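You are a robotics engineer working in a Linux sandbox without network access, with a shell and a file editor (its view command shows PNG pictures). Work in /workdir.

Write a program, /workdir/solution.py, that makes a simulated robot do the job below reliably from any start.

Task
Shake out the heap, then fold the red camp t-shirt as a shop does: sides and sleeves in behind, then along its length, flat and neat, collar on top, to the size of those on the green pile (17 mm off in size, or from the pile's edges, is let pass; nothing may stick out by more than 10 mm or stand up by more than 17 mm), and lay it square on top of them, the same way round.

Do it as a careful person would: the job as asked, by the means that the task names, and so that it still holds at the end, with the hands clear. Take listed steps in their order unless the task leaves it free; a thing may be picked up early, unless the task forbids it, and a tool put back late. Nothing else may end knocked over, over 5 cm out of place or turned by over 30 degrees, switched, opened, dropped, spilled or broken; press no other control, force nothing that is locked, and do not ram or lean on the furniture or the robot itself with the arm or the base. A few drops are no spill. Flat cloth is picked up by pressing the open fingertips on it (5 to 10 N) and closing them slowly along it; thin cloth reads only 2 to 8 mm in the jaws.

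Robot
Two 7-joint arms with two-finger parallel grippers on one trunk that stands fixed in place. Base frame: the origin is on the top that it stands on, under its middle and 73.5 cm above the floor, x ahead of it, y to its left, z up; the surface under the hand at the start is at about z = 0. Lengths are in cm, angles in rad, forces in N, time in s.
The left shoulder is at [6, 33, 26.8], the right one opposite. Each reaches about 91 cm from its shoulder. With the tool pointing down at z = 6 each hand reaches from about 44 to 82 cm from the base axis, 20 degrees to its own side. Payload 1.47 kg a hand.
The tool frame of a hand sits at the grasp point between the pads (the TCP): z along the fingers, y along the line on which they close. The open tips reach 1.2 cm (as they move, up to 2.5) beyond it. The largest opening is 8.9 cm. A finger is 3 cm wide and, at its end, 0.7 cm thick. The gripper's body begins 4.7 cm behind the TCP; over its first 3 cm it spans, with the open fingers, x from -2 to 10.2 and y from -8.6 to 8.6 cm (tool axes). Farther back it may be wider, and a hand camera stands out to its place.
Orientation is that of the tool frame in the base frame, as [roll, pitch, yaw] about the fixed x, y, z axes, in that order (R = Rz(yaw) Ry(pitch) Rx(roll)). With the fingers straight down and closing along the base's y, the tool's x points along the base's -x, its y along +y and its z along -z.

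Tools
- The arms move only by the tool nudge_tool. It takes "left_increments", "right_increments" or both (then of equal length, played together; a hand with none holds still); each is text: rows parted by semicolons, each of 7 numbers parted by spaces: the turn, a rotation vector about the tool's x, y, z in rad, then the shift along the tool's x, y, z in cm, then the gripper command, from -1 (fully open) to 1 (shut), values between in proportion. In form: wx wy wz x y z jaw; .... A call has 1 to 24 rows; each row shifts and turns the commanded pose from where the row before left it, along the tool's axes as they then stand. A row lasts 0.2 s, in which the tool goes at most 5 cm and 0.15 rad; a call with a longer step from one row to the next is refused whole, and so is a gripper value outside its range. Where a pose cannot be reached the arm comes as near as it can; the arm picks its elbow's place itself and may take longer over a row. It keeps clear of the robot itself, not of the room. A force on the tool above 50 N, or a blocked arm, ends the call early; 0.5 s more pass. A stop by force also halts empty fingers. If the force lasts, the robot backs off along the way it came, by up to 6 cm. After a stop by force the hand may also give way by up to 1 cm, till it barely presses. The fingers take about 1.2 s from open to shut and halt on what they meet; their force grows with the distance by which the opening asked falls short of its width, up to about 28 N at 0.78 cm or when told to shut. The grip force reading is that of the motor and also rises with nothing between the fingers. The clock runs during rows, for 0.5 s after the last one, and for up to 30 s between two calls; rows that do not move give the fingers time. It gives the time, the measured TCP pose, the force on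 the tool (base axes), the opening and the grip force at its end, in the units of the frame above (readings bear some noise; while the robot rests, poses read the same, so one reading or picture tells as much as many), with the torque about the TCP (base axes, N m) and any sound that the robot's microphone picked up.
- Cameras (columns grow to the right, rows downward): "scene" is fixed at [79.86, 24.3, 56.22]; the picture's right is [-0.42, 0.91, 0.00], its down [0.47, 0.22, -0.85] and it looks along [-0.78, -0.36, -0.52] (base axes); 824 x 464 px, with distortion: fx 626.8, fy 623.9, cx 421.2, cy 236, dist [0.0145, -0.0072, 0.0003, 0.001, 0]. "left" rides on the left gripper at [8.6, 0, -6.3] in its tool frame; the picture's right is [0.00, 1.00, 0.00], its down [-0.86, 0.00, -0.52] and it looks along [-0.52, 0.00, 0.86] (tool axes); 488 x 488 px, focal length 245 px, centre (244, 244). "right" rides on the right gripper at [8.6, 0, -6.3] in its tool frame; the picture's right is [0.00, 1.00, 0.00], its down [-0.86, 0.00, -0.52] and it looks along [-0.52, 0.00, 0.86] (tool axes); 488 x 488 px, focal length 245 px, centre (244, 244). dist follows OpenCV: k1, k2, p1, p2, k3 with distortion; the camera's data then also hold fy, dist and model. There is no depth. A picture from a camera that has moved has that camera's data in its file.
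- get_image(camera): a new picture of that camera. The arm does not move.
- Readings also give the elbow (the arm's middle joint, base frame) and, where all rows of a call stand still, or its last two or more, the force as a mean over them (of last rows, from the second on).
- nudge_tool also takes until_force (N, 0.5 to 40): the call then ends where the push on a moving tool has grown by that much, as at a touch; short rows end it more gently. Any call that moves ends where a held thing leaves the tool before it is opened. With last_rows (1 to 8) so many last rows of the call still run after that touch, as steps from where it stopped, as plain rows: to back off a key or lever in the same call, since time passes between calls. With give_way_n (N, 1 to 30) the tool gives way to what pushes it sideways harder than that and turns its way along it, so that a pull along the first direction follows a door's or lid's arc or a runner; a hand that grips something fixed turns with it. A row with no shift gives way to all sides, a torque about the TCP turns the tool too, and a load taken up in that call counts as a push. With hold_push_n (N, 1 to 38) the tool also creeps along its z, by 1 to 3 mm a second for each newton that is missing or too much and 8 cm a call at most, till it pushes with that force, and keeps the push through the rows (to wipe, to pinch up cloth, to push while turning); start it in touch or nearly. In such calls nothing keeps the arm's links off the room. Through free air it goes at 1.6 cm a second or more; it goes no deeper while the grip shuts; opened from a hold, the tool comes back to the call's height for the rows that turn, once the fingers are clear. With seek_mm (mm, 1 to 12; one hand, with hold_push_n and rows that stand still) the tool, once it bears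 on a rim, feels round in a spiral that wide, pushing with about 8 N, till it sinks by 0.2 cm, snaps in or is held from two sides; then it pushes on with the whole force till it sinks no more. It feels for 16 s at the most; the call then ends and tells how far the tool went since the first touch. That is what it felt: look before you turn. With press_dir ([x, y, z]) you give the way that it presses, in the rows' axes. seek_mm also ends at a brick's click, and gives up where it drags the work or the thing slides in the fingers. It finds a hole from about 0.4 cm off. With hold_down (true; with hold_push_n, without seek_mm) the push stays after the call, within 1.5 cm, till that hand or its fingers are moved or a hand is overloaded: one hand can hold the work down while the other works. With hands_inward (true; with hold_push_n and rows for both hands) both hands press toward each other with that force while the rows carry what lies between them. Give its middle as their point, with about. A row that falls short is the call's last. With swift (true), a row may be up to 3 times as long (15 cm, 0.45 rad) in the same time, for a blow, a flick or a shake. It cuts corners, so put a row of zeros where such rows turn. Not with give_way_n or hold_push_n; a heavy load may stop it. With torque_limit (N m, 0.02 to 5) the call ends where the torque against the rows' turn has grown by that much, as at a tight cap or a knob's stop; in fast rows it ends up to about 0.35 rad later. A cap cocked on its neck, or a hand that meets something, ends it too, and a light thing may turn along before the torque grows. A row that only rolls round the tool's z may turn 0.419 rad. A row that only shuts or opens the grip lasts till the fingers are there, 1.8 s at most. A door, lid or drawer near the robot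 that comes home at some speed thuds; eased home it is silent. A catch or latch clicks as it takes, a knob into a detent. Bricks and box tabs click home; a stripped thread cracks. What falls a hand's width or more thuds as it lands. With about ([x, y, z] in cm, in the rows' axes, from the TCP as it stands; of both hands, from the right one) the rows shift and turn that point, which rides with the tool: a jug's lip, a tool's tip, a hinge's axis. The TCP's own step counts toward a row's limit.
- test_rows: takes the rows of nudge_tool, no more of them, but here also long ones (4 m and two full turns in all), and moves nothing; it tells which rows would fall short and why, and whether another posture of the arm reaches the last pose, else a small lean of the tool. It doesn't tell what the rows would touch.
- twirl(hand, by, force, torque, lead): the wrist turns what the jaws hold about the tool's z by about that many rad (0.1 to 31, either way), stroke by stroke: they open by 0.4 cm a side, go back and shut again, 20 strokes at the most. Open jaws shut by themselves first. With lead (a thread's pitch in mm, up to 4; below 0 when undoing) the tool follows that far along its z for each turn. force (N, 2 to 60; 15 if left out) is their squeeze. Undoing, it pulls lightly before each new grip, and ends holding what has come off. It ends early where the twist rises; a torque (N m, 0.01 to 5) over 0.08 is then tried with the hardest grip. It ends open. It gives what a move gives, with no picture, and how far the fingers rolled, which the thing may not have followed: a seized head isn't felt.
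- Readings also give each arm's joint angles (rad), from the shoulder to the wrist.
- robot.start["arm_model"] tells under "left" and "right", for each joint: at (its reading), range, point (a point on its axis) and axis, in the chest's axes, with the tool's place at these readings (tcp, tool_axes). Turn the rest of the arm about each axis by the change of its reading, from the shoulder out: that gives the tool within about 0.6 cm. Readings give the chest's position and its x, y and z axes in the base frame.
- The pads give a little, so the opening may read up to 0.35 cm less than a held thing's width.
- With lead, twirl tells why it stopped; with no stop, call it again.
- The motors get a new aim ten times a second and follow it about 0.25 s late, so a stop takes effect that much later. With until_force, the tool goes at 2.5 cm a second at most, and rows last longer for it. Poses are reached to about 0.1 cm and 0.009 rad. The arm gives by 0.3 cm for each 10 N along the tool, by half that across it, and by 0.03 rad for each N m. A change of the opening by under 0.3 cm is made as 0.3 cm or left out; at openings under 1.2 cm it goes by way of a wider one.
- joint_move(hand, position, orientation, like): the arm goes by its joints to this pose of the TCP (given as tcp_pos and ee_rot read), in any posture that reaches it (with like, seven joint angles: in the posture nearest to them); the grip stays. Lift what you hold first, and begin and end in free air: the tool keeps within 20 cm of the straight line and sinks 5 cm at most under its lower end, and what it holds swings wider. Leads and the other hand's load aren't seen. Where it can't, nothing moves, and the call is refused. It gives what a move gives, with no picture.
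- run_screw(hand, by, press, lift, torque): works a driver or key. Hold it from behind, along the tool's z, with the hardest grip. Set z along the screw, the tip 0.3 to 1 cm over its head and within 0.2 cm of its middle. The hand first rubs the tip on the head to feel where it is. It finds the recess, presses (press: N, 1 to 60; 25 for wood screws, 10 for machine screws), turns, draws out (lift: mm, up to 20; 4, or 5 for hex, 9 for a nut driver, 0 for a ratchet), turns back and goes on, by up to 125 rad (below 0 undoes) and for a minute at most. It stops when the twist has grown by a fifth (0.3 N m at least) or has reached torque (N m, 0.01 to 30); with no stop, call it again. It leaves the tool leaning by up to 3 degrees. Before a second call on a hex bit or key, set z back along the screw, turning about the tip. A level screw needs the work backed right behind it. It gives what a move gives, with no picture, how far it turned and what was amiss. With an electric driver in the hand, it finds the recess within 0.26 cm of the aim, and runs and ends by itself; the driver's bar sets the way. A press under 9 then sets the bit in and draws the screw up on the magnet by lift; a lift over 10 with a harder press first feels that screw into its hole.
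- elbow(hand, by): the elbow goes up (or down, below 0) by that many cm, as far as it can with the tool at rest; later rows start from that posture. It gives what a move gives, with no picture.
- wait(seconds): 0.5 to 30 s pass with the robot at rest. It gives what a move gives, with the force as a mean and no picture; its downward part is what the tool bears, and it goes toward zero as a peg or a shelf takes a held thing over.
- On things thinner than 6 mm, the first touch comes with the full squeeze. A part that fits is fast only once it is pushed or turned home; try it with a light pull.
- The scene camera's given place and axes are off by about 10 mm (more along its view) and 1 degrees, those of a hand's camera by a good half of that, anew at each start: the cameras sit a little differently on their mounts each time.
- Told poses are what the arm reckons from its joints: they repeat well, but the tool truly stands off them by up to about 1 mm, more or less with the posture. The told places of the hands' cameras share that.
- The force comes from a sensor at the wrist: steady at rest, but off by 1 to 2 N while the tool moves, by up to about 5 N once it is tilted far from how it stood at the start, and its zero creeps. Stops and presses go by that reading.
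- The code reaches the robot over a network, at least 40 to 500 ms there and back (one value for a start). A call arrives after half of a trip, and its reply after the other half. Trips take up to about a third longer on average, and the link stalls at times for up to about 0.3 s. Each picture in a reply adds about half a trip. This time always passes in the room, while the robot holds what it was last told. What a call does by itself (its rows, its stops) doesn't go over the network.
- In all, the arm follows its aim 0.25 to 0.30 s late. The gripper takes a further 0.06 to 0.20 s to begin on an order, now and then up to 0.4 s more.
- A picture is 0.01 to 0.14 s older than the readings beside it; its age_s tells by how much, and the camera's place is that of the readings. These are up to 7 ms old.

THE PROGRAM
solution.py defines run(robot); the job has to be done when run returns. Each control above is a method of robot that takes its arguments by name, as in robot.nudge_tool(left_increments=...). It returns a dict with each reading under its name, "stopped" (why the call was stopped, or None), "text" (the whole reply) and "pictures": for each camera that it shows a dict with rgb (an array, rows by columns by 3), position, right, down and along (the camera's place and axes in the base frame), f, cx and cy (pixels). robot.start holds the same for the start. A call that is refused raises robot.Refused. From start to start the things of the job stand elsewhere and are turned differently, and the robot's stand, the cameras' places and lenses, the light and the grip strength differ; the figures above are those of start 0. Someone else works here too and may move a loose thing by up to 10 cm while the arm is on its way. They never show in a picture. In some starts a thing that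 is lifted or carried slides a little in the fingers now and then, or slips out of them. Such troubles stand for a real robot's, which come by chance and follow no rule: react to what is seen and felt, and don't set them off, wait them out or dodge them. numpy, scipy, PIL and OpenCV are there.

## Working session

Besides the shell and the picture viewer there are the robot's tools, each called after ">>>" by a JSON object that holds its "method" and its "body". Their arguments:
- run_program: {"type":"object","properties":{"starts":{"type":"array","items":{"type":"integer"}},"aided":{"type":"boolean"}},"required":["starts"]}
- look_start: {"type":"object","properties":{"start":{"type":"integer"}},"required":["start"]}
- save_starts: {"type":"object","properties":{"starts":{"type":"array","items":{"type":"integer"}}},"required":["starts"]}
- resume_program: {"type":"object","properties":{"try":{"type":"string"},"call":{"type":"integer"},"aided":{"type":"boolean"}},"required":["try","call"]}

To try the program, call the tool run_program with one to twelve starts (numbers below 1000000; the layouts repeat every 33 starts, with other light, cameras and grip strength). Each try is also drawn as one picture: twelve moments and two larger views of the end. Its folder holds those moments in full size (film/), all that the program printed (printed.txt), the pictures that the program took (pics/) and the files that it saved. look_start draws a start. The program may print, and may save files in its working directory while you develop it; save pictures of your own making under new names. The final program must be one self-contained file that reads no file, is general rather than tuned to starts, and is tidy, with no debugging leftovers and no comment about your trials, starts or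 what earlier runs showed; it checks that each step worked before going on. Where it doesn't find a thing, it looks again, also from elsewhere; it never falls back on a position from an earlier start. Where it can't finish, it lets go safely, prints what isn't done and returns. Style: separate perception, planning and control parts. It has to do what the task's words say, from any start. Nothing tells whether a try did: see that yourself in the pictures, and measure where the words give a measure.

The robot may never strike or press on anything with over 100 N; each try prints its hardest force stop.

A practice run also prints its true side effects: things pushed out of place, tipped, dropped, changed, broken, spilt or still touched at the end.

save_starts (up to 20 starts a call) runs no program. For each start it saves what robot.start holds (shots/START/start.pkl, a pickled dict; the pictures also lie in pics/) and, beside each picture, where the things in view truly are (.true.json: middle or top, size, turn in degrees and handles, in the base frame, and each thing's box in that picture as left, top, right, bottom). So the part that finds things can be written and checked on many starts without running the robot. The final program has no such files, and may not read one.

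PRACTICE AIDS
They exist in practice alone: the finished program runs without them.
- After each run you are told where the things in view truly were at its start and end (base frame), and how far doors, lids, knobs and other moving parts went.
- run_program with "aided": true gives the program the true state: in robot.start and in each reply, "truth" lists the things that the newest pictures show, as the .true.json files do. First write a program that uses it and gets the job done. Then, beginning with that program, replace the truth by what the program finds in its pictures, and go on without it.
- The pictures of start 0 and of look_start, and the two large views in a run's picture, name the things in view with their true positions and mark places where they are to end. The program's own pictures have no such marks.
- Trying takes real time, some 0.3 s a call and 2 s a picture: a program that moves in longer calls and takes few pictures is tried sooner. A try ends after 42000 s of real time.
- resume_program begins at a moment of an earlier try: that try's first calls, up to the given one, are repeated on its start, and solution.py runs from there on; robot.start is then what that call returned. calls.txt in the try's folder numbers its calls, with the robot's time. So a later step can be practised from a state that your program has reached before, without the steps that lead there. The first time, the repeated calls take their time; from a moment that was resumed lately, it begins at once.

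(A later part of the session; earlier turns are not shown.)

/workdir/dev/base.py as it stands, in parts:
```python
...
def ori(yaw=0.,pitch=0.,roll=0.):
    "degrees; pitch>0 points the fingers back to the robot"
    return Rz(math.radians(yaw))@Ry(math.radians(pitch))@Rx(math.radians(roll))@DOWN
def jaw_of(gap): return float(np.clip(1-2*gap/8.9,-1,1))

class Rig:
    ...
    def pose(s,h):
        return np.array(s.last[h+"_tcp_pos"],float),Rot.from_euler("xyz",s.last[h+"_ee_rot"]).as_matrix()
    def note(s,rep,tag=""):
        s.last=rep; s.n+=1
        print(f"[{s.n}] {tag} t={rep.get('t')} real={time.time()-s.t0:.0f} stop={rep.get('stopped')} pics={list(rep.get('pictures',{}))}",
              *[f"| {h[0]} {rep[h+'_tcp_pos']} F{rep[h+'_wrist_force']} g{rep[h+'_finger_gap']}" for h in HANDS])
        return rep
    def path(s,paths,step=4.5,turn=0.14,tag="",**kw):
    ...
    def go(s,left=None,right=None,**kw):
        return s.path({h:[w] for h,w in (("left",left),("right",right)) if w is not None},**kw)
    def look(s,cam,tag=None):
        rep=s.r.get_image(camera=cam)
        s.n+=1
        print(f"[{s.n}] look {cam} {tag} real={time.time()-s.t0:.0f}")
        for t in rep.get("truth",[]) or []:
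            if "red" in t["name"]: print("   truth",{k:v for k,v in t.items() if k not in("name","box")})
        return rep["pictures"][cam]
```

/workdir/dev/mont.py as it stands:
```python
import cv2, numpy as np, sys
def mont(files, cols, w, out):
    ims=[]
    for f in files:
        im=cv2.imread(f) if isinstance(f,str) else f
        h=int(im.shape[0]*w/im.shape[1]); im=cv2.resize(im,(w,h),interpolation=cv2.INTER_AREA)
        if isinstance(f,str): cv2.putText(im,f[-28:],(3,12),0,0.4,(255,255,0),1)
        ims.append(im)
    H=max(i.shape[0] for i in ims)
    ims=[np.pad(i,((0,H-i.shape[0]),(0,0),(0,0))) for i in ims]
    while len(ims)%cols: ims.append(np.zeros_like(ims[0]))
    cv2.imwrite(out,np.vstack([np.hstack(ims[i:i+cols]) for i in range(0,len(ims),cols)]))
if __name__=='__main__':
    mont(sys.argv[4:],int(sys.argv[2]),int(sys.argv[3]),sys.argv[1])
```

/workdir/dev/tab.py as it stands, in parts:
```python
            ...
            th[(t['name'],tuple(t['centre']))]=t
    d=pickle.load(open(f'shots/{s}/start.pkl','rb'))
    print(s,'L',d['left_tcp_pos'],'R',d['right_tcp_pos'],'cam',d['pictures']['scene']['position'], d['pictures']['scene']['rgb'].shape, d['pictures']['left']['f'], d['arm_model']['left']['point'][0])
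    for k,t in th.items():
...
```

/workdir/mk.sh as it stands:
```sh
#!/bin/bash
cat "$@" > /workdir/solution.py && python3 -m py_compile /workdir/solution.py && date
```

```bash
cd /workdir && ls runs/006_start1/pics/*.png; python3 dev/mont.py dev/m.png 4 420 $(for s in 1 6 17 19; do ls runs/006_start$s/pics/*.png | grep -v 000_ | grep -v scene | sed -n '1p;2p;3p;5p'; done)
```

```text
runs/006_start1/pics/000_left.png
runs/006_start1/pics/000_right.png
runs/006_start1/pics/000_scene.png
runs/006_start1/pics/006_right.png
runs/006_start1/pics/009_scene.png
runs/006_start1/pics/011_scene.png
runs/006_start1/pics/012_left.png
runs/006_start1/pics/013_right.png
runs/006_start1/pics/017_scene.png
runs/006_start1/pics/018_left.png
runs/006_start1/pics/019_right.png
```

View /workdir/dev/m.png

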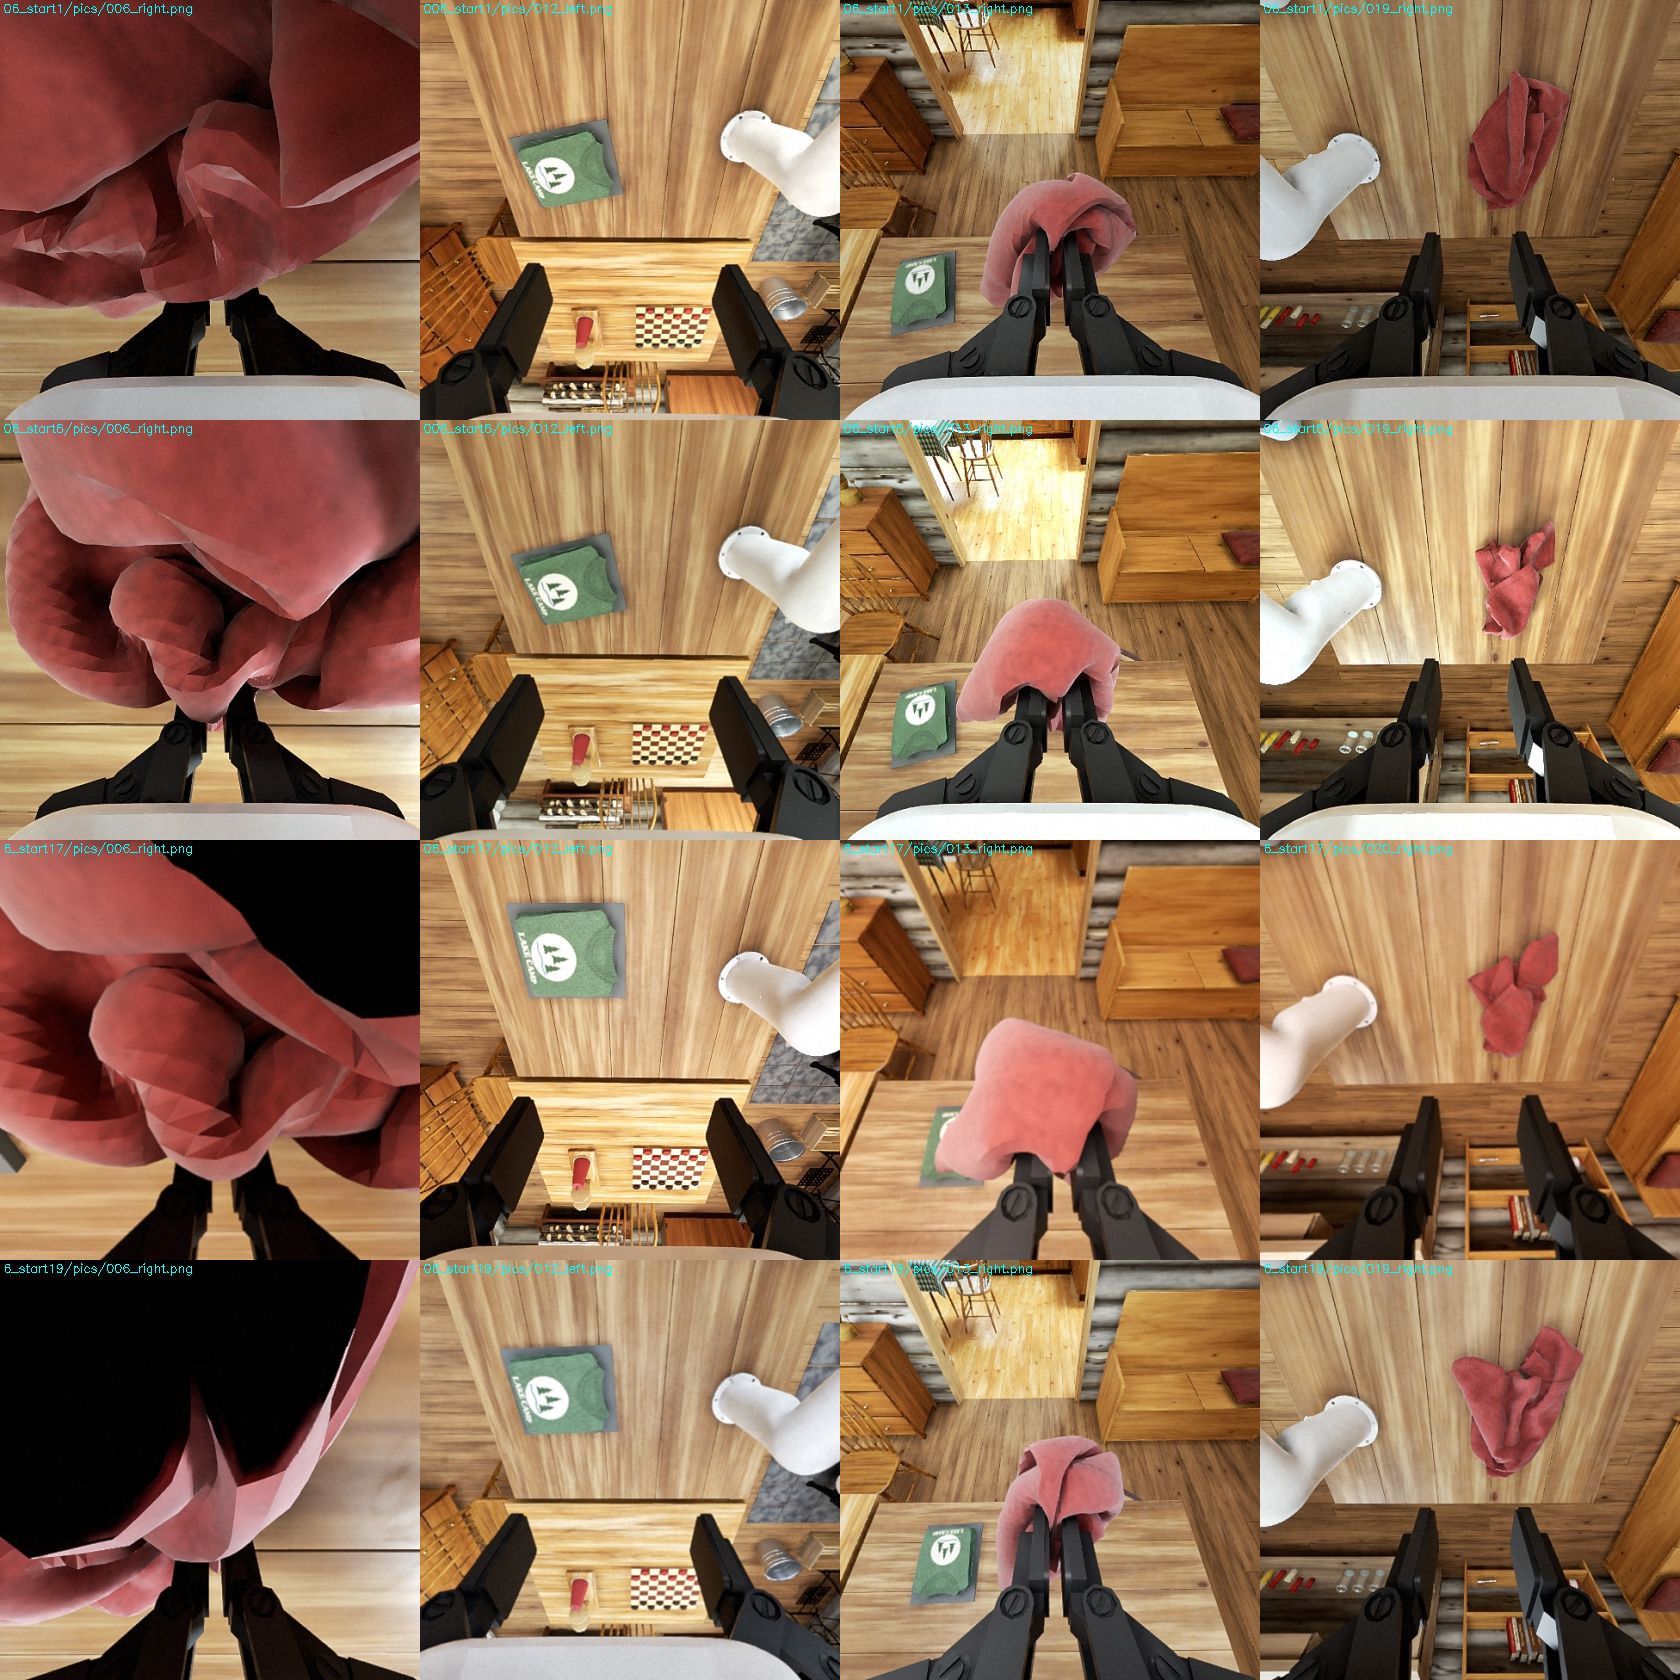

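View /workdir/runs/006_start19/film.png

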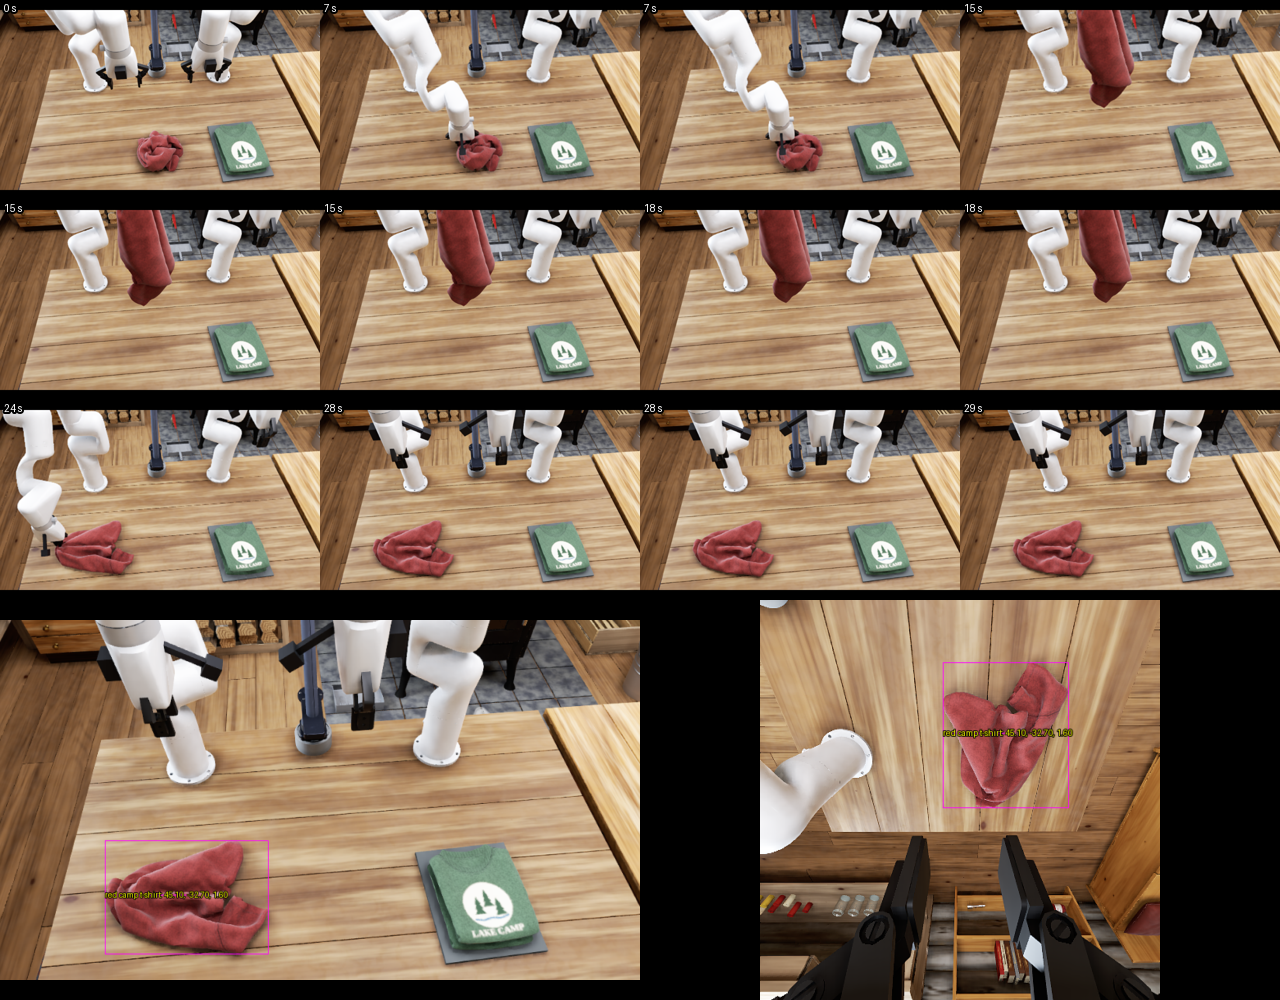

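```bash
cd /workdir && cat > dev/vis.py <<'E'
import json, numpy as np, cv2, pickle, glob
def load(path):
    d=json.load(open(path[:-4]+'.json'))
    d={k:(np.array(v,float) if isinstance(v,list) else v) for k,v in d.items()}
    d['rgb']=cv2.imread(path)[:,:,::-1].copy()
    return d
def project(p,P):
    q=np.asarray(P,float)-p['position']
    z=q@p['along']; zz=np.where(z>1e-3,z,np.nan)
    x=q@p['right']/zz; y=q@p['down']/zz
    if 'dist' in p:
        k1,k2,p1,p2,k3=p['dist']; r2=x*x+y*y; s=1+k1*r2+k2*r2**2+k3*r2**3
        x,y=x*s+2*p1*x*y+p2*(r2+2*x*x),y*s+p1*(r2+2*y*y)+2*p2*x*y
    return np.stack([p['cx']+p['f']*x-0.5,p['cy']+p.get('fy',p['f'])*y-0.5],-1)
def ortho(p,x0=-20,x1=90,y0=-80,y1=80,res=0.25,z=0,img=None):
    "rows = x (down), cols = y (right)"
    X,Y=np.meshgrid(np.arange(x0,x1,res),np.arange(y0,y1,res),indexing='ij')
    uv=np.nan_to_num(project(p,np.stack([X,Y,np.full_like(X,z)],-1)),nan=-10).astype(np.float32)
    return cv2.remap(p['rgb'] if img is None else img,uv[...,0],uv[...,1],cv2.INTER_LINEAR)
def grid(im,x0,y0,res,step=10):
    im=im.copy()
    for x in range(int(np.ceil(x0/step))*step,int(x0+im.shape[0]*res),step):
        r=int((x-x0)/res); im[r,::3]=(0,255,255); cv2.putText(im,str(x),(2,r-2),0,0.35,(0,255,255),1)
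    for y in range(int(np.ceil(y0/step))*step,int(y0+im.shape[1]*res),step):
        c=int((y-y0)/res); im[::3,c]=(0,255,255); cv2.putText(im,str(y),(c+2,10),0,0.35,(0,255,255),1)
    return im
E
cat > dev/t1.py <<'E'
import sys; sys.path.insert(0,'dev')
from vis import *; from mont import mont
ims=[]
for s in [0,2,3,4,12,14,15,18,20,21,25,30,31,32,29,10]:
    d=pickle.load(open(f'shots/{s}/start.pkl','rb'))['pictures']
    o=ortho(d['scene'],res=0.4)
    for c in ['left','right']:
        r=d[c]['rgb'].copy(); r[285:]=0
        a=ortho(d[c],res=0.4,img=r); m=(a.min(2)>0)
        o[m]=a[m]
    o=grid(o,-20,-80,0.4,20); cv2.putText(o,str(s),(350,270),0,0.8,(255,255,255),2)
    ims.append(o[:,:,::-1])
mont(ims,4,400,'dev/m.png')
E
python3 dev/t1.py
```

```text
(no output)
```

View /workdir/dev/m.png

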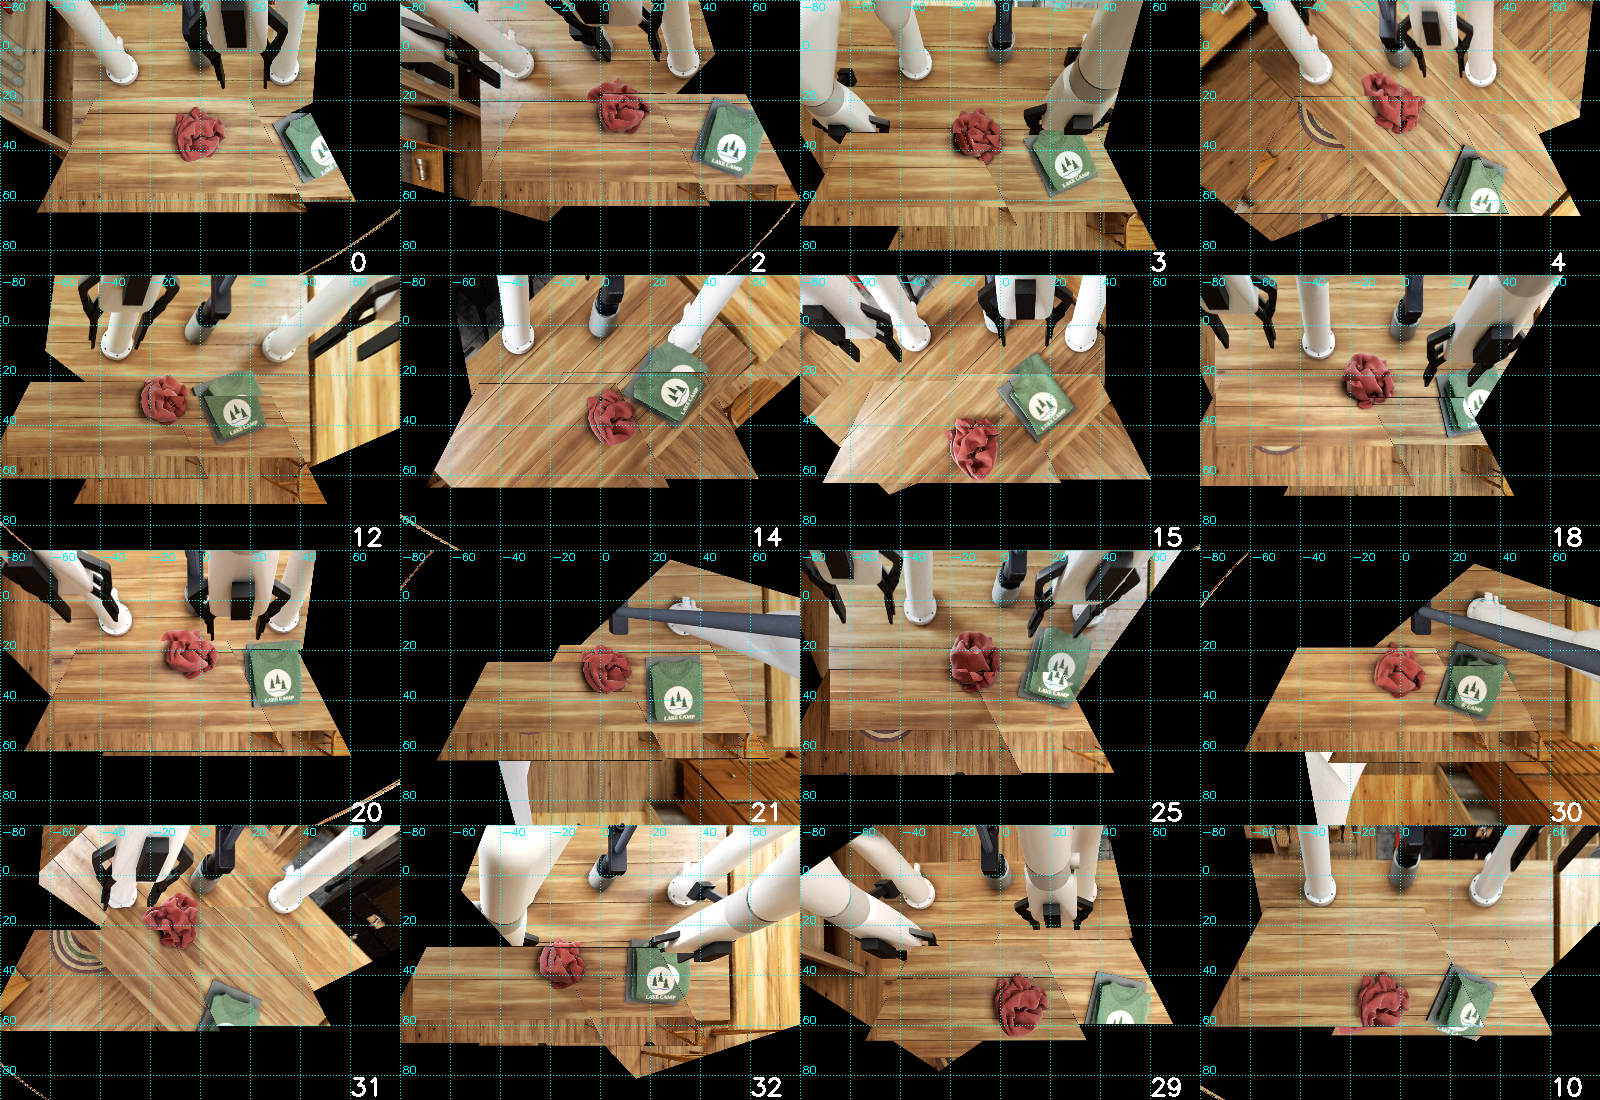

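```bash
cd /workdir && cat > dev/perc.py <<'E'
def project(p,P):
    q=np.asarray(P,float)-p['position']
    z=q@p['along']; zz=np.where(z>1e-3,z,np.nan)
    x=q@p['right']/zz; y=q@p['down']/zz
    return np.stack([p['cx']+p['f']*x-0.5,p['cy']+p.get('fy',p['f'])*y-0.5],-1)
X0,X1,Y0,Y1,RES=-20,90,-80,80,0.25
def ortho(p,img,z=0):
    X,Y=np.meshgrid(np.arange(X0,X1,RES),np.arange(Y0,Y1,RES),indexing='ij')
    uv=np.nan_to_num(project(p,np.stack([X,Y,np.full_like(X,z)],-1)),nan=-10).astype(np.float32)
    return cv2.remap(img,uv[...,0],uv[...,1],cv2.INTER_LINEAR)
def redness(rgb):
    l=np.log(cv2.GaussianBlur(rgb.astype(np.float32),(0,0),0.7)+6)
    return l[...,0]+l[...,2]-2*l[...,1]
def red_mask(p,z=0.5):
    f=redness(p['rgb']); f-=np.median(f[:280])
    m=(f>0.5).astype(np.float32); m[290:]=0
    o=(ortho(p,m,z)>0.5).astype(np.uint8)
    o=cv2.morphologyEx(o,cv2.MORPH_CLOSE,np.ones((5,5),np.uint8))
    n,lab,st,_=cv2.connectedComponentsWithStats(o)
    return lab==1+np.argmax(st[1:,4])
def cells(m):
    i,j=np.nonzero(m); return np.stack([X0+i*RES,Y0+j*RES],1)
def pinch(g,h,xy,yaw,gap=4,push=6):
    g.path({h:[((*xy,14),ori(yaw),jaw_of(gap)),((*xy,3.1),None,None,3)]},tag="approach")
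    g.go(**{h:(None,None,None,2)},hold_push_n=push,tag="press")
    g.go(**{h:(None,None,1,3)},hold_push_n=push,tag="close")
def pick_yaw(h,xy,d,both=True):
    "yaw whose camera side points along d (or against it), inside the wrist's range"
    sy=33 if h=="left" else -33
    az=math.degrees(math.atan2(xy[1]-sy,xy[0]-6)); y0=math.degrees(math.atan2(-d[1],-d[0]))
    mid=az+(150 if h=="left" else -150)
    c=[y0+k*(180 if both else 360) for k in range(-4,5)]
    return min(c,key=lambda y:abs(y-mid))
def turn_to(g,h,pos,yaw,frm,pitch=0):
    n=max(1,int(abs(yaw-frm)//90)+1); p0=g.pose(h)[0]
    return [(p0+(np.array(pos)-p0)*(i+1)/n,ori(frm+(yaw-frm)*(i+1)/n,pitch)) for i in range(n)]
E
cat > dev/e4.py <<'E'
def run(robot):
    g=Rig(robot)
    red=[t for t in robot.start["truth"] if "red" in t["name"]][0]
    c=np.array(red["centre"]); rng=np.random.default_rng(int(c[0]*100))
    g.go(left=([30,33,45],ori(60,0)),right=([35,-20,30],ori(-90,0)))
    p=c[:2]+rng.uniform(-3,3,2)
    g.path({"right":[((*p,16),ori(-150),jaw_of(4)),((*p,6.5),None,None,3),(None,None,1,2)]},tag="top")
    for rnd in range(3):
        p=g.pose("right")[0]
        g.path({"right":[([p[0],p[1],20],None),([42,-5,40],ori(-150,10)),([42,0,72],ori(-150,60))]},tag="lift")
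        R=ori(-150,60)
        g.path({"right":[([42,0,58],R,None,1),([42,0,72],R,None,1),([42,0,58],R,None,1),([42,0,72],R,None,1),(None,None,None,3)]},step=14.5,swift=True,tag="shake")
        g.look("scene")
        g.path({"right":[([42,8,62],ori(-150,45)),([42,-20,25],ori(-150)),([42,-50,5],ori(-150))]},tag="lay")
        g.path({"right":[(None,None,jaw_of(4)),([42,-50,10],None),([36,-20,50],ori(-180,-25))]},tag="release")
        pic=g.look("right")
        if rnd==2: break
        P=cells(red_mask(pic)); a=np.array([42,-50])
        tip=P[np.argmax(np.linalg.norm(P-a,axis=1))]
        near=P[np.linalg.norm(P-tip,axis=1)<4]; d=tip-near.mean(0); d/=np.linalg.norm(d)
        print("tip",tip,d,"len",np.linalg.norm(tip-a))
        q=tip-1.8*d
        pinch(g,"right",q,pick_yaw("right",q,d))
E
./mk.sh dev/base.py dev/perc.py dev/e4.py
```

```text
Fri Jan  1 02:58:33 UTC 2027
```

>>> {"method": "run_program", "body": {"starts": [1,6,17,19,11,23,29,8,9,10,16,22], "aided": true}}

```text
start 1: the program ran to its end; ended at 83 s after 26 calls; force stops 0; side effects: none; picture: runs/007_start1/film.png
truly, at the start (base frame, cm): red camp t-shirt middle [49.4, -4.7, 2.9], its own corners (two of the hem, then the upper outer ends) [[43.9, -2.6, 0.1], [50.2, -2.2, 0.1], [57.0, -0.2, 0.2], [43.0, -8.7, 0.1]], the middle of its top edge [55.3, -4.4, 1.7], 20% lying open; folded green t-shirt middle [51.8, 41.4, 4.0], turned 102.0 degrees; folded green t-shirt middle [51.9, 40.5, 1.9], turned 99.0 degrees; shirt board middle [52.2, 41.2, 0.5], turned 100.0 degrees
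truly, at the end (base frame, cm): red camp t-shirt middle [38.6, -30.4, 1.8], its own corners (two of the hem, then the upper outer ends) [[38.9, -21.3, 0.1], [38.5, -24.6, 1.2], [42.5, -53.3, 1.5], [43.9, -25.6, 0.1]], the middle of its top edge [38.4, -31.7, 1.7], 29% lying open
 [51.1, 1.4, 37.2]], 'top_z': 73.3, 'own_corners': [[44.7, 1.2, 72.9], [49.8, 1.2, 47.5], [44.6, 1.1, 22.2], [45.8, 5.1, 37.4]], 'lies_open': 0.1, 'neck': [43.6, -7.5, 27.8]}
[15] lay t=53.3 real=699 stop=None pics=[] | l [29.94, 32.96, 44.96] F[0.0, 0.1, 0.1] g8.88 | r [42.2, -49.92, 5.12] F[-0.3, 0.1, 0.0] g0.6
[16] release t=57.7 real=732 stop=None pics=[] | l [29.94, 32.97, 44.96] F[-0.1, 0.0, 0.0] g8.88 | r [35.87, -20.14, 50.03] F[-0.2, 0.4, -0.6] g4.0
[17] look right None real=733
   truth {'centre': [37.9, -30.4, 1.0], 'corners': [[36.6, -9.6, 1.0], [27.1, -11.3, 0.9], [39.7, -53.6, 1.1], [44.9, -53.3, 1.9]], 'top_z': 4.7, 'own_corners': [[44.9, -52.7, 1.1], [50.9, -33.9, 0.7], [35.4, -9.7, 1.9], [45.9, -24.0, 2.1]], 'lies_open': 0.47, 'neck': [37.2, -20.2, 0.2]}
tip [33.75 -9.75] [0.11169479 0.99374256] len 41.08679836638528
[18] approach t=61.3 real=741 stop=None pics=[] | l [29.94, 32.96, 44.96] F[-0.3, 0.0, -0.1] g8.88 | r [33.53, -11.32, 3.11] F[-0.2, 0.0, -0.1] g4.0
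[19] press t=62.3 real=756 stop=None pics=[] | l [29.94, 32.96, 44.96] F[-0.4, 0.1, -0.1] g8.88 | r [33.65, -11.3, 2.8] F[-0.5, 0.0, 1.5] g4.0
[20] close t=64.9 real=798 stop=None pics=[] | l [29.94, 32.96, 44.96] F[-0.4, -0.1, 0.0] g8.88 | r [33.8, -11.28, 2.8] F[0.5, -1.0, 6.1] g0.4
[21] lift t=70.1 real=873 stop=None pics=[] | l [29.94, 32.96, 44.96] F[-0.3, 0.2, -0.1] g8.88 | r [42.04, -0.23, 71.63] F[0.2, 0.1, -0.4] g0.4
[22] shake t=73.3 real=911 stop=None pics=[] | l [29.94, 32.96, 44.96] F[-0.1, 0.3, 0.3] g8.88 | r [41.87, -0.08, 72.06] F[0.2, 0.2, -0.8] g0.4
[23] look scene None real=914
   truth {'centre': [42.9, 0.4, 44.5], 'corners': [[45.1, 9.2, 54.9], [37.2, 3.3, 27.9], [40.7, -5.8, 24.9], [48.3, -1.8, 25.1]], 'top_z': 73.2, 'own_corners': [[42.0, -5.4, 20.6], [44.9, -5.5, 36.9], [44.5, 1.3, 72.2], [47.8, -0.2, 25.5]], 'lies_open': 0.09, 'neck': [45.6, 7.5, 49.7]}
[24] lay t=78.7 real=987 stop=None pics=[] | l [29.94, 32.96, 44.96] F[-0.3, 0.2, 0.0] g8.88 | r [41.8, -50.15, 5.14] F[-0.2, 0.5, -0.3] g0.4
[25] release t=83.0 real=1013 stop=None pics=[] | l [29.94, 32.96, 44.96] F[-0.4, 0.2, 0.0] g8.88 | r [36.05, -19.92, 49.94] F[-0.4, -0.1, -0.6] g4.0
[26] look right None real=1013
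   truth {'centre': [38.6, -30.4, 1.8], 'corners': [[46.5, -18.7, 1.2], [29.6, -22.0, 1.5], [38.5, -52.4, 1.7], [43.3, -53.2, 1.3]], 'top_z': 5.5, 'own_corners': [[38.9, -21.3, 0.1], [38.5, -24.6, 1.2], [42.5, -53.3, 1.5], [43.9, -25.6, 0.1]], 'lies_open': 0.29, 'neck': [38.4, -31.7, 1.7]}

start 6: the program ran to its end; ended at 94 s after 27 calls; force stops 0; side effects: none; picture: runs/007_start6/film.png
truly, at the start (base frame, cm): red camp t-shirt middle [53.3, -2.2, 2.9], its own corners (two of the hem, then the upper outer ends) [[47.8, -0.4, 0.1], [54.1, 0.2, 0.1], [60.8, 2.4, 0.2], [47.1, -6.5, 0.1]], the middle of its top edge [59.2, -1.8, 1.7], 20% lying open; folded green t-shirt middle [50.2, 41.6, 4.0], turned 104.0 degrees; folded green t-shirt middle [50.3, 40.6, 1.9], turned 101.0 degrees; shirt board middle [50.5, 41.3, 0.5], turned 102.0 degrees
truly, at the end (base frame, cm): red camp t-shirt middle [41.0, -27.8, 1.2], its own corners (two of the hem, then the upper outer ends) [[41.5, -10.8, 0.2], [47.6, -26.5, 0.2], [43.8, -51.9, 1.1], [48.9, -7.2, 0.3]], the middle of its top edge [36.4, -28.7, 1.8], 42% lying open
, 26.1], [48.6, 0.8, 36.9]], 'top_z': 72.0, 'own_corners': [[33.8, -0.5, 37.2], [47.3, 3.5, 20.5], [41.9, -5.4, 22.1], [44.6, 1.0, 71.0]], 'lies_open': 0.11, 'neck': [45.8, 3.8, 45.0]}
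[16] lay t=56.3 real=723 stop=None pics=[] | l [29.96, 33.01, 45.01] F[0.2, -0.2, 0.4] g8.88 | r [41.82, -49.85, 4.98] F[-0.1, 0.0, -0.1] g0.4
[17] release t=60.5 real=753 stop=None pics=[] | l [29.95, 33.0, 45.02] F[0.2, 0.0, 0.3] g8.88 | r [35.97, -19.95, 49.89] F[0.0, -0.9, -0.3] g4.0
[18] look right None real=753
   truth {'centre': [41.2, -27.3, 1.1], 'corners': [[52.0, -6.3, 0.2], [30.9, -14.6, 0.8], [40.1, -55.0, 1.6], [40.8, -55.1, 1.1]], 'top_z': 4.4, 'own_corners': [[32.4, -20.6, 3.4], [52.0, -6.3, 0.2], [38.1, -9.2, 0.3], [40.8, -54.4, 0.3]], 'lies_open': 0.43, 'neck': [48.6, -30.5, 0.2]}
tip [35.5  -8.75] [0.2052036  0.97871931] len 41.7589810699447
[19] approach t=64.0 real=758 stop=None pics=[] | l [29.95, 33.01, 45.01] F[0.3, 0.0, 0.2] g8.88 | r [34.92, -10.09, 3.21] F[0.0, -0.3, -0.2] g4.0
[20] press t=65.0 real=769 stop=None pics=[] | l [29.96, 33.0, 45.01] F[0.3, -0.1, 0.5] g8.88 | r [34.95, -10.02, 2.71] F[0.2, -0.2, 0.3] g4.0
[21] close t=76.2 real=915 stop=None pics=[] | l [29.95, 33.0, 45.01] F[-0.1, -0.3, 0.3] g8.88 | r [35.15, -9.94, 2.67] F[0.3, -0.8, 5.9] g0.33
[22] lift t=81.4 real=975 stop=None pics=[] | l [29.96, 33.0, 45.01] F[0.0, 0.1, 0.3] g8.88 | r [42.21, -0.07, 71.45] F[-0.4, 1.9, -0.2] g0.33
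[23] shake t=84.6 real=1004 stop=None pics=[] | l [29.96, 33.0, 45.01] F[-0.1, 0.1, 0.5] g8.88 | r [41.97, -0.02, 72.09] F[-0.4, 2.0, -0.4] g0.33
[24] look scene None real=1006
   truth {'centre': [43.1, 0.6, 43.2], 'corners': [[45.7, 7.3, 26.6], [34.7, 1.3, 26.2], [42.4, -8.7, 26.6], [50.4, 1.3, 37.8]], 'top_z': 71.7, 'own_corners': [[40.4, -4.2, 20.9], [49.6, 2.1, 37.7], [45.2, 2.6, 70.0], [47.6, 3.8, 22.4]], 'lies_open': 0.1, 'neck': [41.3, -2.9, 44.9]}
[25] lay t=90.0 real=1045 stop=None pics=[] | l [29.95, 33.0, 45.01] F[0.0, 0.1, 0.4] g8.88 | r [42.1, -50.01, 4.96] F[0.1, 0.7, 0.1] g0.33
[26] release t=94.4 real=1058 stop=None pics=[] | l [29.96, 33.01, 45.01] F[0.0, 0.0, 0.3] g8.88 | r [36.01, -19.87, 50.03] F[0.0, -1.3, 0.3] g4.0
[27] look right None real=1059
   truth {'centre': [41.0, -27.8, 1.2], 'corners': [[33.1, -10.0, 0.9], [36.6, -49.1, 0.6], [43.5, -53.2, 0.2], [52.1, -8.3, 1.2]], 'top_z': 3.7, 'own_corners': [[41.5, -10.8, 0.2], [47.6, -26.5, 0.2], [43.8, -51.9, 1.1], [48.9, -7.2, 0.3]], 'lies_open': 0.42, 'neck': [36.4, -28.7, 1.8]}

start 17: the program ran to its end; ended at 87 s after 27 calls; force stops 0; side effects: none; picture: runs/007_start17/film.png
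truly, at the start (base frame, cm): red camp t-shirt middle [48.1, 1.9, 2.9], its own corners (two of the hem, then the upper outer ends) [[42.6, 4.0, 0.1], [48.9, 4.4, 0.1], [55.7, 6.4, 0.2], [41.7, -2.1, 0.1]], the middle of its top edge [54.0, 2.2, 1.7], 21% lying open; folded green t-shirt middle [49.0, 28.2, 4.0], turned 92.0 degrees; folded green t-shirt middle [49.2, 27.9, 1.9], turned 89.0 degrees; shirt board middle [49.3, 27.9, 0.5], turned 90.0 degrees
truly, at the end (base frame, cm): red camp t-shirt middle [39.4, -32.8, 1.5], its own corners (two of the hem, then the upper outer ends) [[31.6, -19.5, 2.3], [41.5, -11.0, 0.2], [43.4, -22.6, 0.9], [39.7, -48.0, 0.1]], the middle of its top edge [43.0, -44.7, 0.1], 36% lying open
45.0, -2.6, 26.6]}
[15] lay t=54.2 real=632 stop=None pics=[] | l [30.01, 32.97, 44.94] F[0.0, 0.0, 0.1] g8.88 | r [41.95, -50.11, 4.99] F[-0.2, 0.2, 0.1] g0.36
[16] release t=58.7 real=666 stop=None pics=[] | l [30.01, 32.98, 44.94] F[0.1, -0.1, -0.1] g8.88 | r [35.95, -19.95, 50.06] F[-0.2, -0.5, 0.1] g3.96
[17] look right None real=667
   truth {'centre': [40.6, -30.6, 2.1], 'corners': [[32.3, -17.6, 2.6], [34.7, -45.4, 0.4], [43.8, -53.6, 0.8], [51.1, -16.9, 0.8]], 'top_z': 5.9, 'own_corners': [[41.0, -51.7, 1.3], [41.3, -41.8, 1.2], [49.6, -16.3, 0.4], [42.3, -17.7, 3.6]], 'lies_open': 0.34, 'neck': [41.5, -25.5, 0.3]}
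tip [ 32.75 -17.5 ] [-0.6186771   0.78564537] len 33.79071618063163
[18] approach t=63.7 real=675 stop=None pics=[] | l [30.0, 32.98, 44.94] F[-0.1, 0.2, -0.2] g8.88 | r [33.7, -18.69, 3.21] F[-0.4, 0.6, 0.6] g3.96
[19] press t=64.9 real=690 stop=None pics=[] | l [30.01, 32.97, 44.94] F[0.0, 0.2, 0.0] g8.88 | r [33.73, -18.72, 2.76] F[-0.4, 0.0, 1.7] g3.96
[20] close t=67.4 real=733 stop=None pics=[] | l [30.0, 32.98, 44.94] F[0.0, -0.1, -0.2] g8.88 | r [33.78, -18.67, 2.72] F[-0.8, -1.1, 6.6] g0.64
[21] lift t=72.9 real=813 stop=None pics=[] | l [30.01, 32.97, 44.94] F[0.0, 0.0, -0.3] g8.88 | r [42.28, -1.04, 67.88] F[0.2, 2.1, -1.4] g0.56
[22] lift t=74.0 real=827 stop=None pics=[] | l [30.01, 32.97, 44.94] F[0.1, -0.3, -0.2] g8.88 | r [42.25, -0.45, 71.92] F[0.1, 2.0, -1.1] g0.56
[23] shake t=76.5 real=855 stop=None pics=[] | l [30.01, 32.98, 44.94] F[-0.2, -0.1, -0.2] g8.88 | r [42.02, -0.03, 71.95] F[0.5, 1.9, -1.0] g0.56
[24] look scene None real=858
   truth {'centre': [43.2, 0.7, 48.4], 'corners': [[43.9, 11.0, 33.5], [37.4, -3.1, 34.8], [42.9, -7.4, 39.9], [49.3, 3.9, 54.1]], 'top_z': 72.4, 'own_corners': [[38.1, 1.7, 35.5], [44.4, 0.5, 24.2], [45.9, 0.9, 34.6], [47.4, -0.4, 63.8]], 'lies_open': 0.11, 'neck': [47.4, 3.5, 60.1]}
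[25] lay t=82.2 real=929 stop=None pics=[] | l [30.0, 32.97, 44.94] F[0.2, -0.1, -0.1] g8.88 | r [42.12, -50.14, 5.11] F[-0.1, 0.8, 0.1] g0.56
[26] release t=86.5 real=966 stop=None pics=[] | l [30.01, 32.98, 44.94] F[0.0, 0.2, -0.2] g8.88 | r [35.92, -20.11, 50.08] F[0.0, -0.2, 0.2] g3.96
[27] look right None real=967
   truth {'centre': [39.4, -32.8, 1.5], 'corners': [[40.4, -9.5, 0.9], [36.7, -50.4, 1.6], [42.2, -53.9, 2.7], [49.9, -15.7, 1.4]], 'top_z': 5.1, 'own_corners': [[31.6, -19.5, 2.3], [41.5, -11.0, 0.2], [43.4, -22.6, 0.9], [39.7, -48.0, 0.1]], 'lies_open': 0.36, 'neck': [43.0, -44.7, 0.1]}

start 19: the program ran to its end; ended at 90 s after 26 calls; force stops 0; side effects: none; picture: runs/007_start19/film.png
truly, at the start (base frame, cm): red camp t-shirt middle [49.3, -3.2, 2.9], its own corners (two of the hem, then the upper outer ends) [[43.5, -2.6, 0.1], [49.6, -0.6, 0.1], [55.7, 3.0, 0.2], [44.2, -8.7, 0.1]], the middle of its top edge [55.0, -1.5, 1.7], 20% lying open; folded green t-shirt middle [50.3, 32.0, 4.0], turned 93.0 degrees; folded green t-shirt middle [50.3, 31.5, 1.9], turned 91.0 degrees; shirt board middle [50.6, 31.7, 0.5], turned 92.0 degrees
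truly, at the end (base frame, cm): red camp t-shirt middle [41.5, -30.4, 1.7], its own corners (two of the hem, then the upper outer ends) [[39.9, -17.6, 0.3], [32.6, -13.4, 0.2], [38.4, -26.0, 3.6], [40.7, -32.4, 0.5]], the middle of its top edge [43.9, -47.8, 2.0], 42% lying open
], [53.3, 1.1, 32.8]], 'top_z': 72.8, 'own_corners': [[45.1, 2.1, 72.2], [48.0, -1.4, 64.8], [51.2, 3.8, 33.0], [38.4, -1.9, 37.7]], 'lies_open': 0.1, 'neck': [41.2, -0.7, 27.7]}
[15] lay t=56.3 real=729 stop=None pics=[] | l [30.03, 33.01, 45.0] F[0.3, 0.0, 0.1] g8.88 | r [42.12, -49.85, 4.94] F[0.2, 0.7, -0.1] g0.44
[16] release t=60.6 real=759 stop=None pics=[] | l [30.02, 33.02, 45.0] F[0.2, 0.0, 0.0] g8.88 | r [35.97, -19.87, 49.97] F[-0.3, -0.3, 0.0] g3.96
[17] look right None real=759
   truth {'centre': [39.5, -31.0, 1.5], 'corners': [[48.7, -15.5, 1.0], [35.1, -16.3, 1.5], [36.3, -53.3, 1.2], [48.2, -47.1, 0.2]], 'top_z': 6.0, 'own_corners': [[43.9, -48.6, 2.0], [47.3, -47.8, 0.2], [45.9, -15.9, 2.6], [32.5, -19.8, 1.0]], 'lies_open': 0.36, 'neck': [38.3, -17.5, 0.3]}
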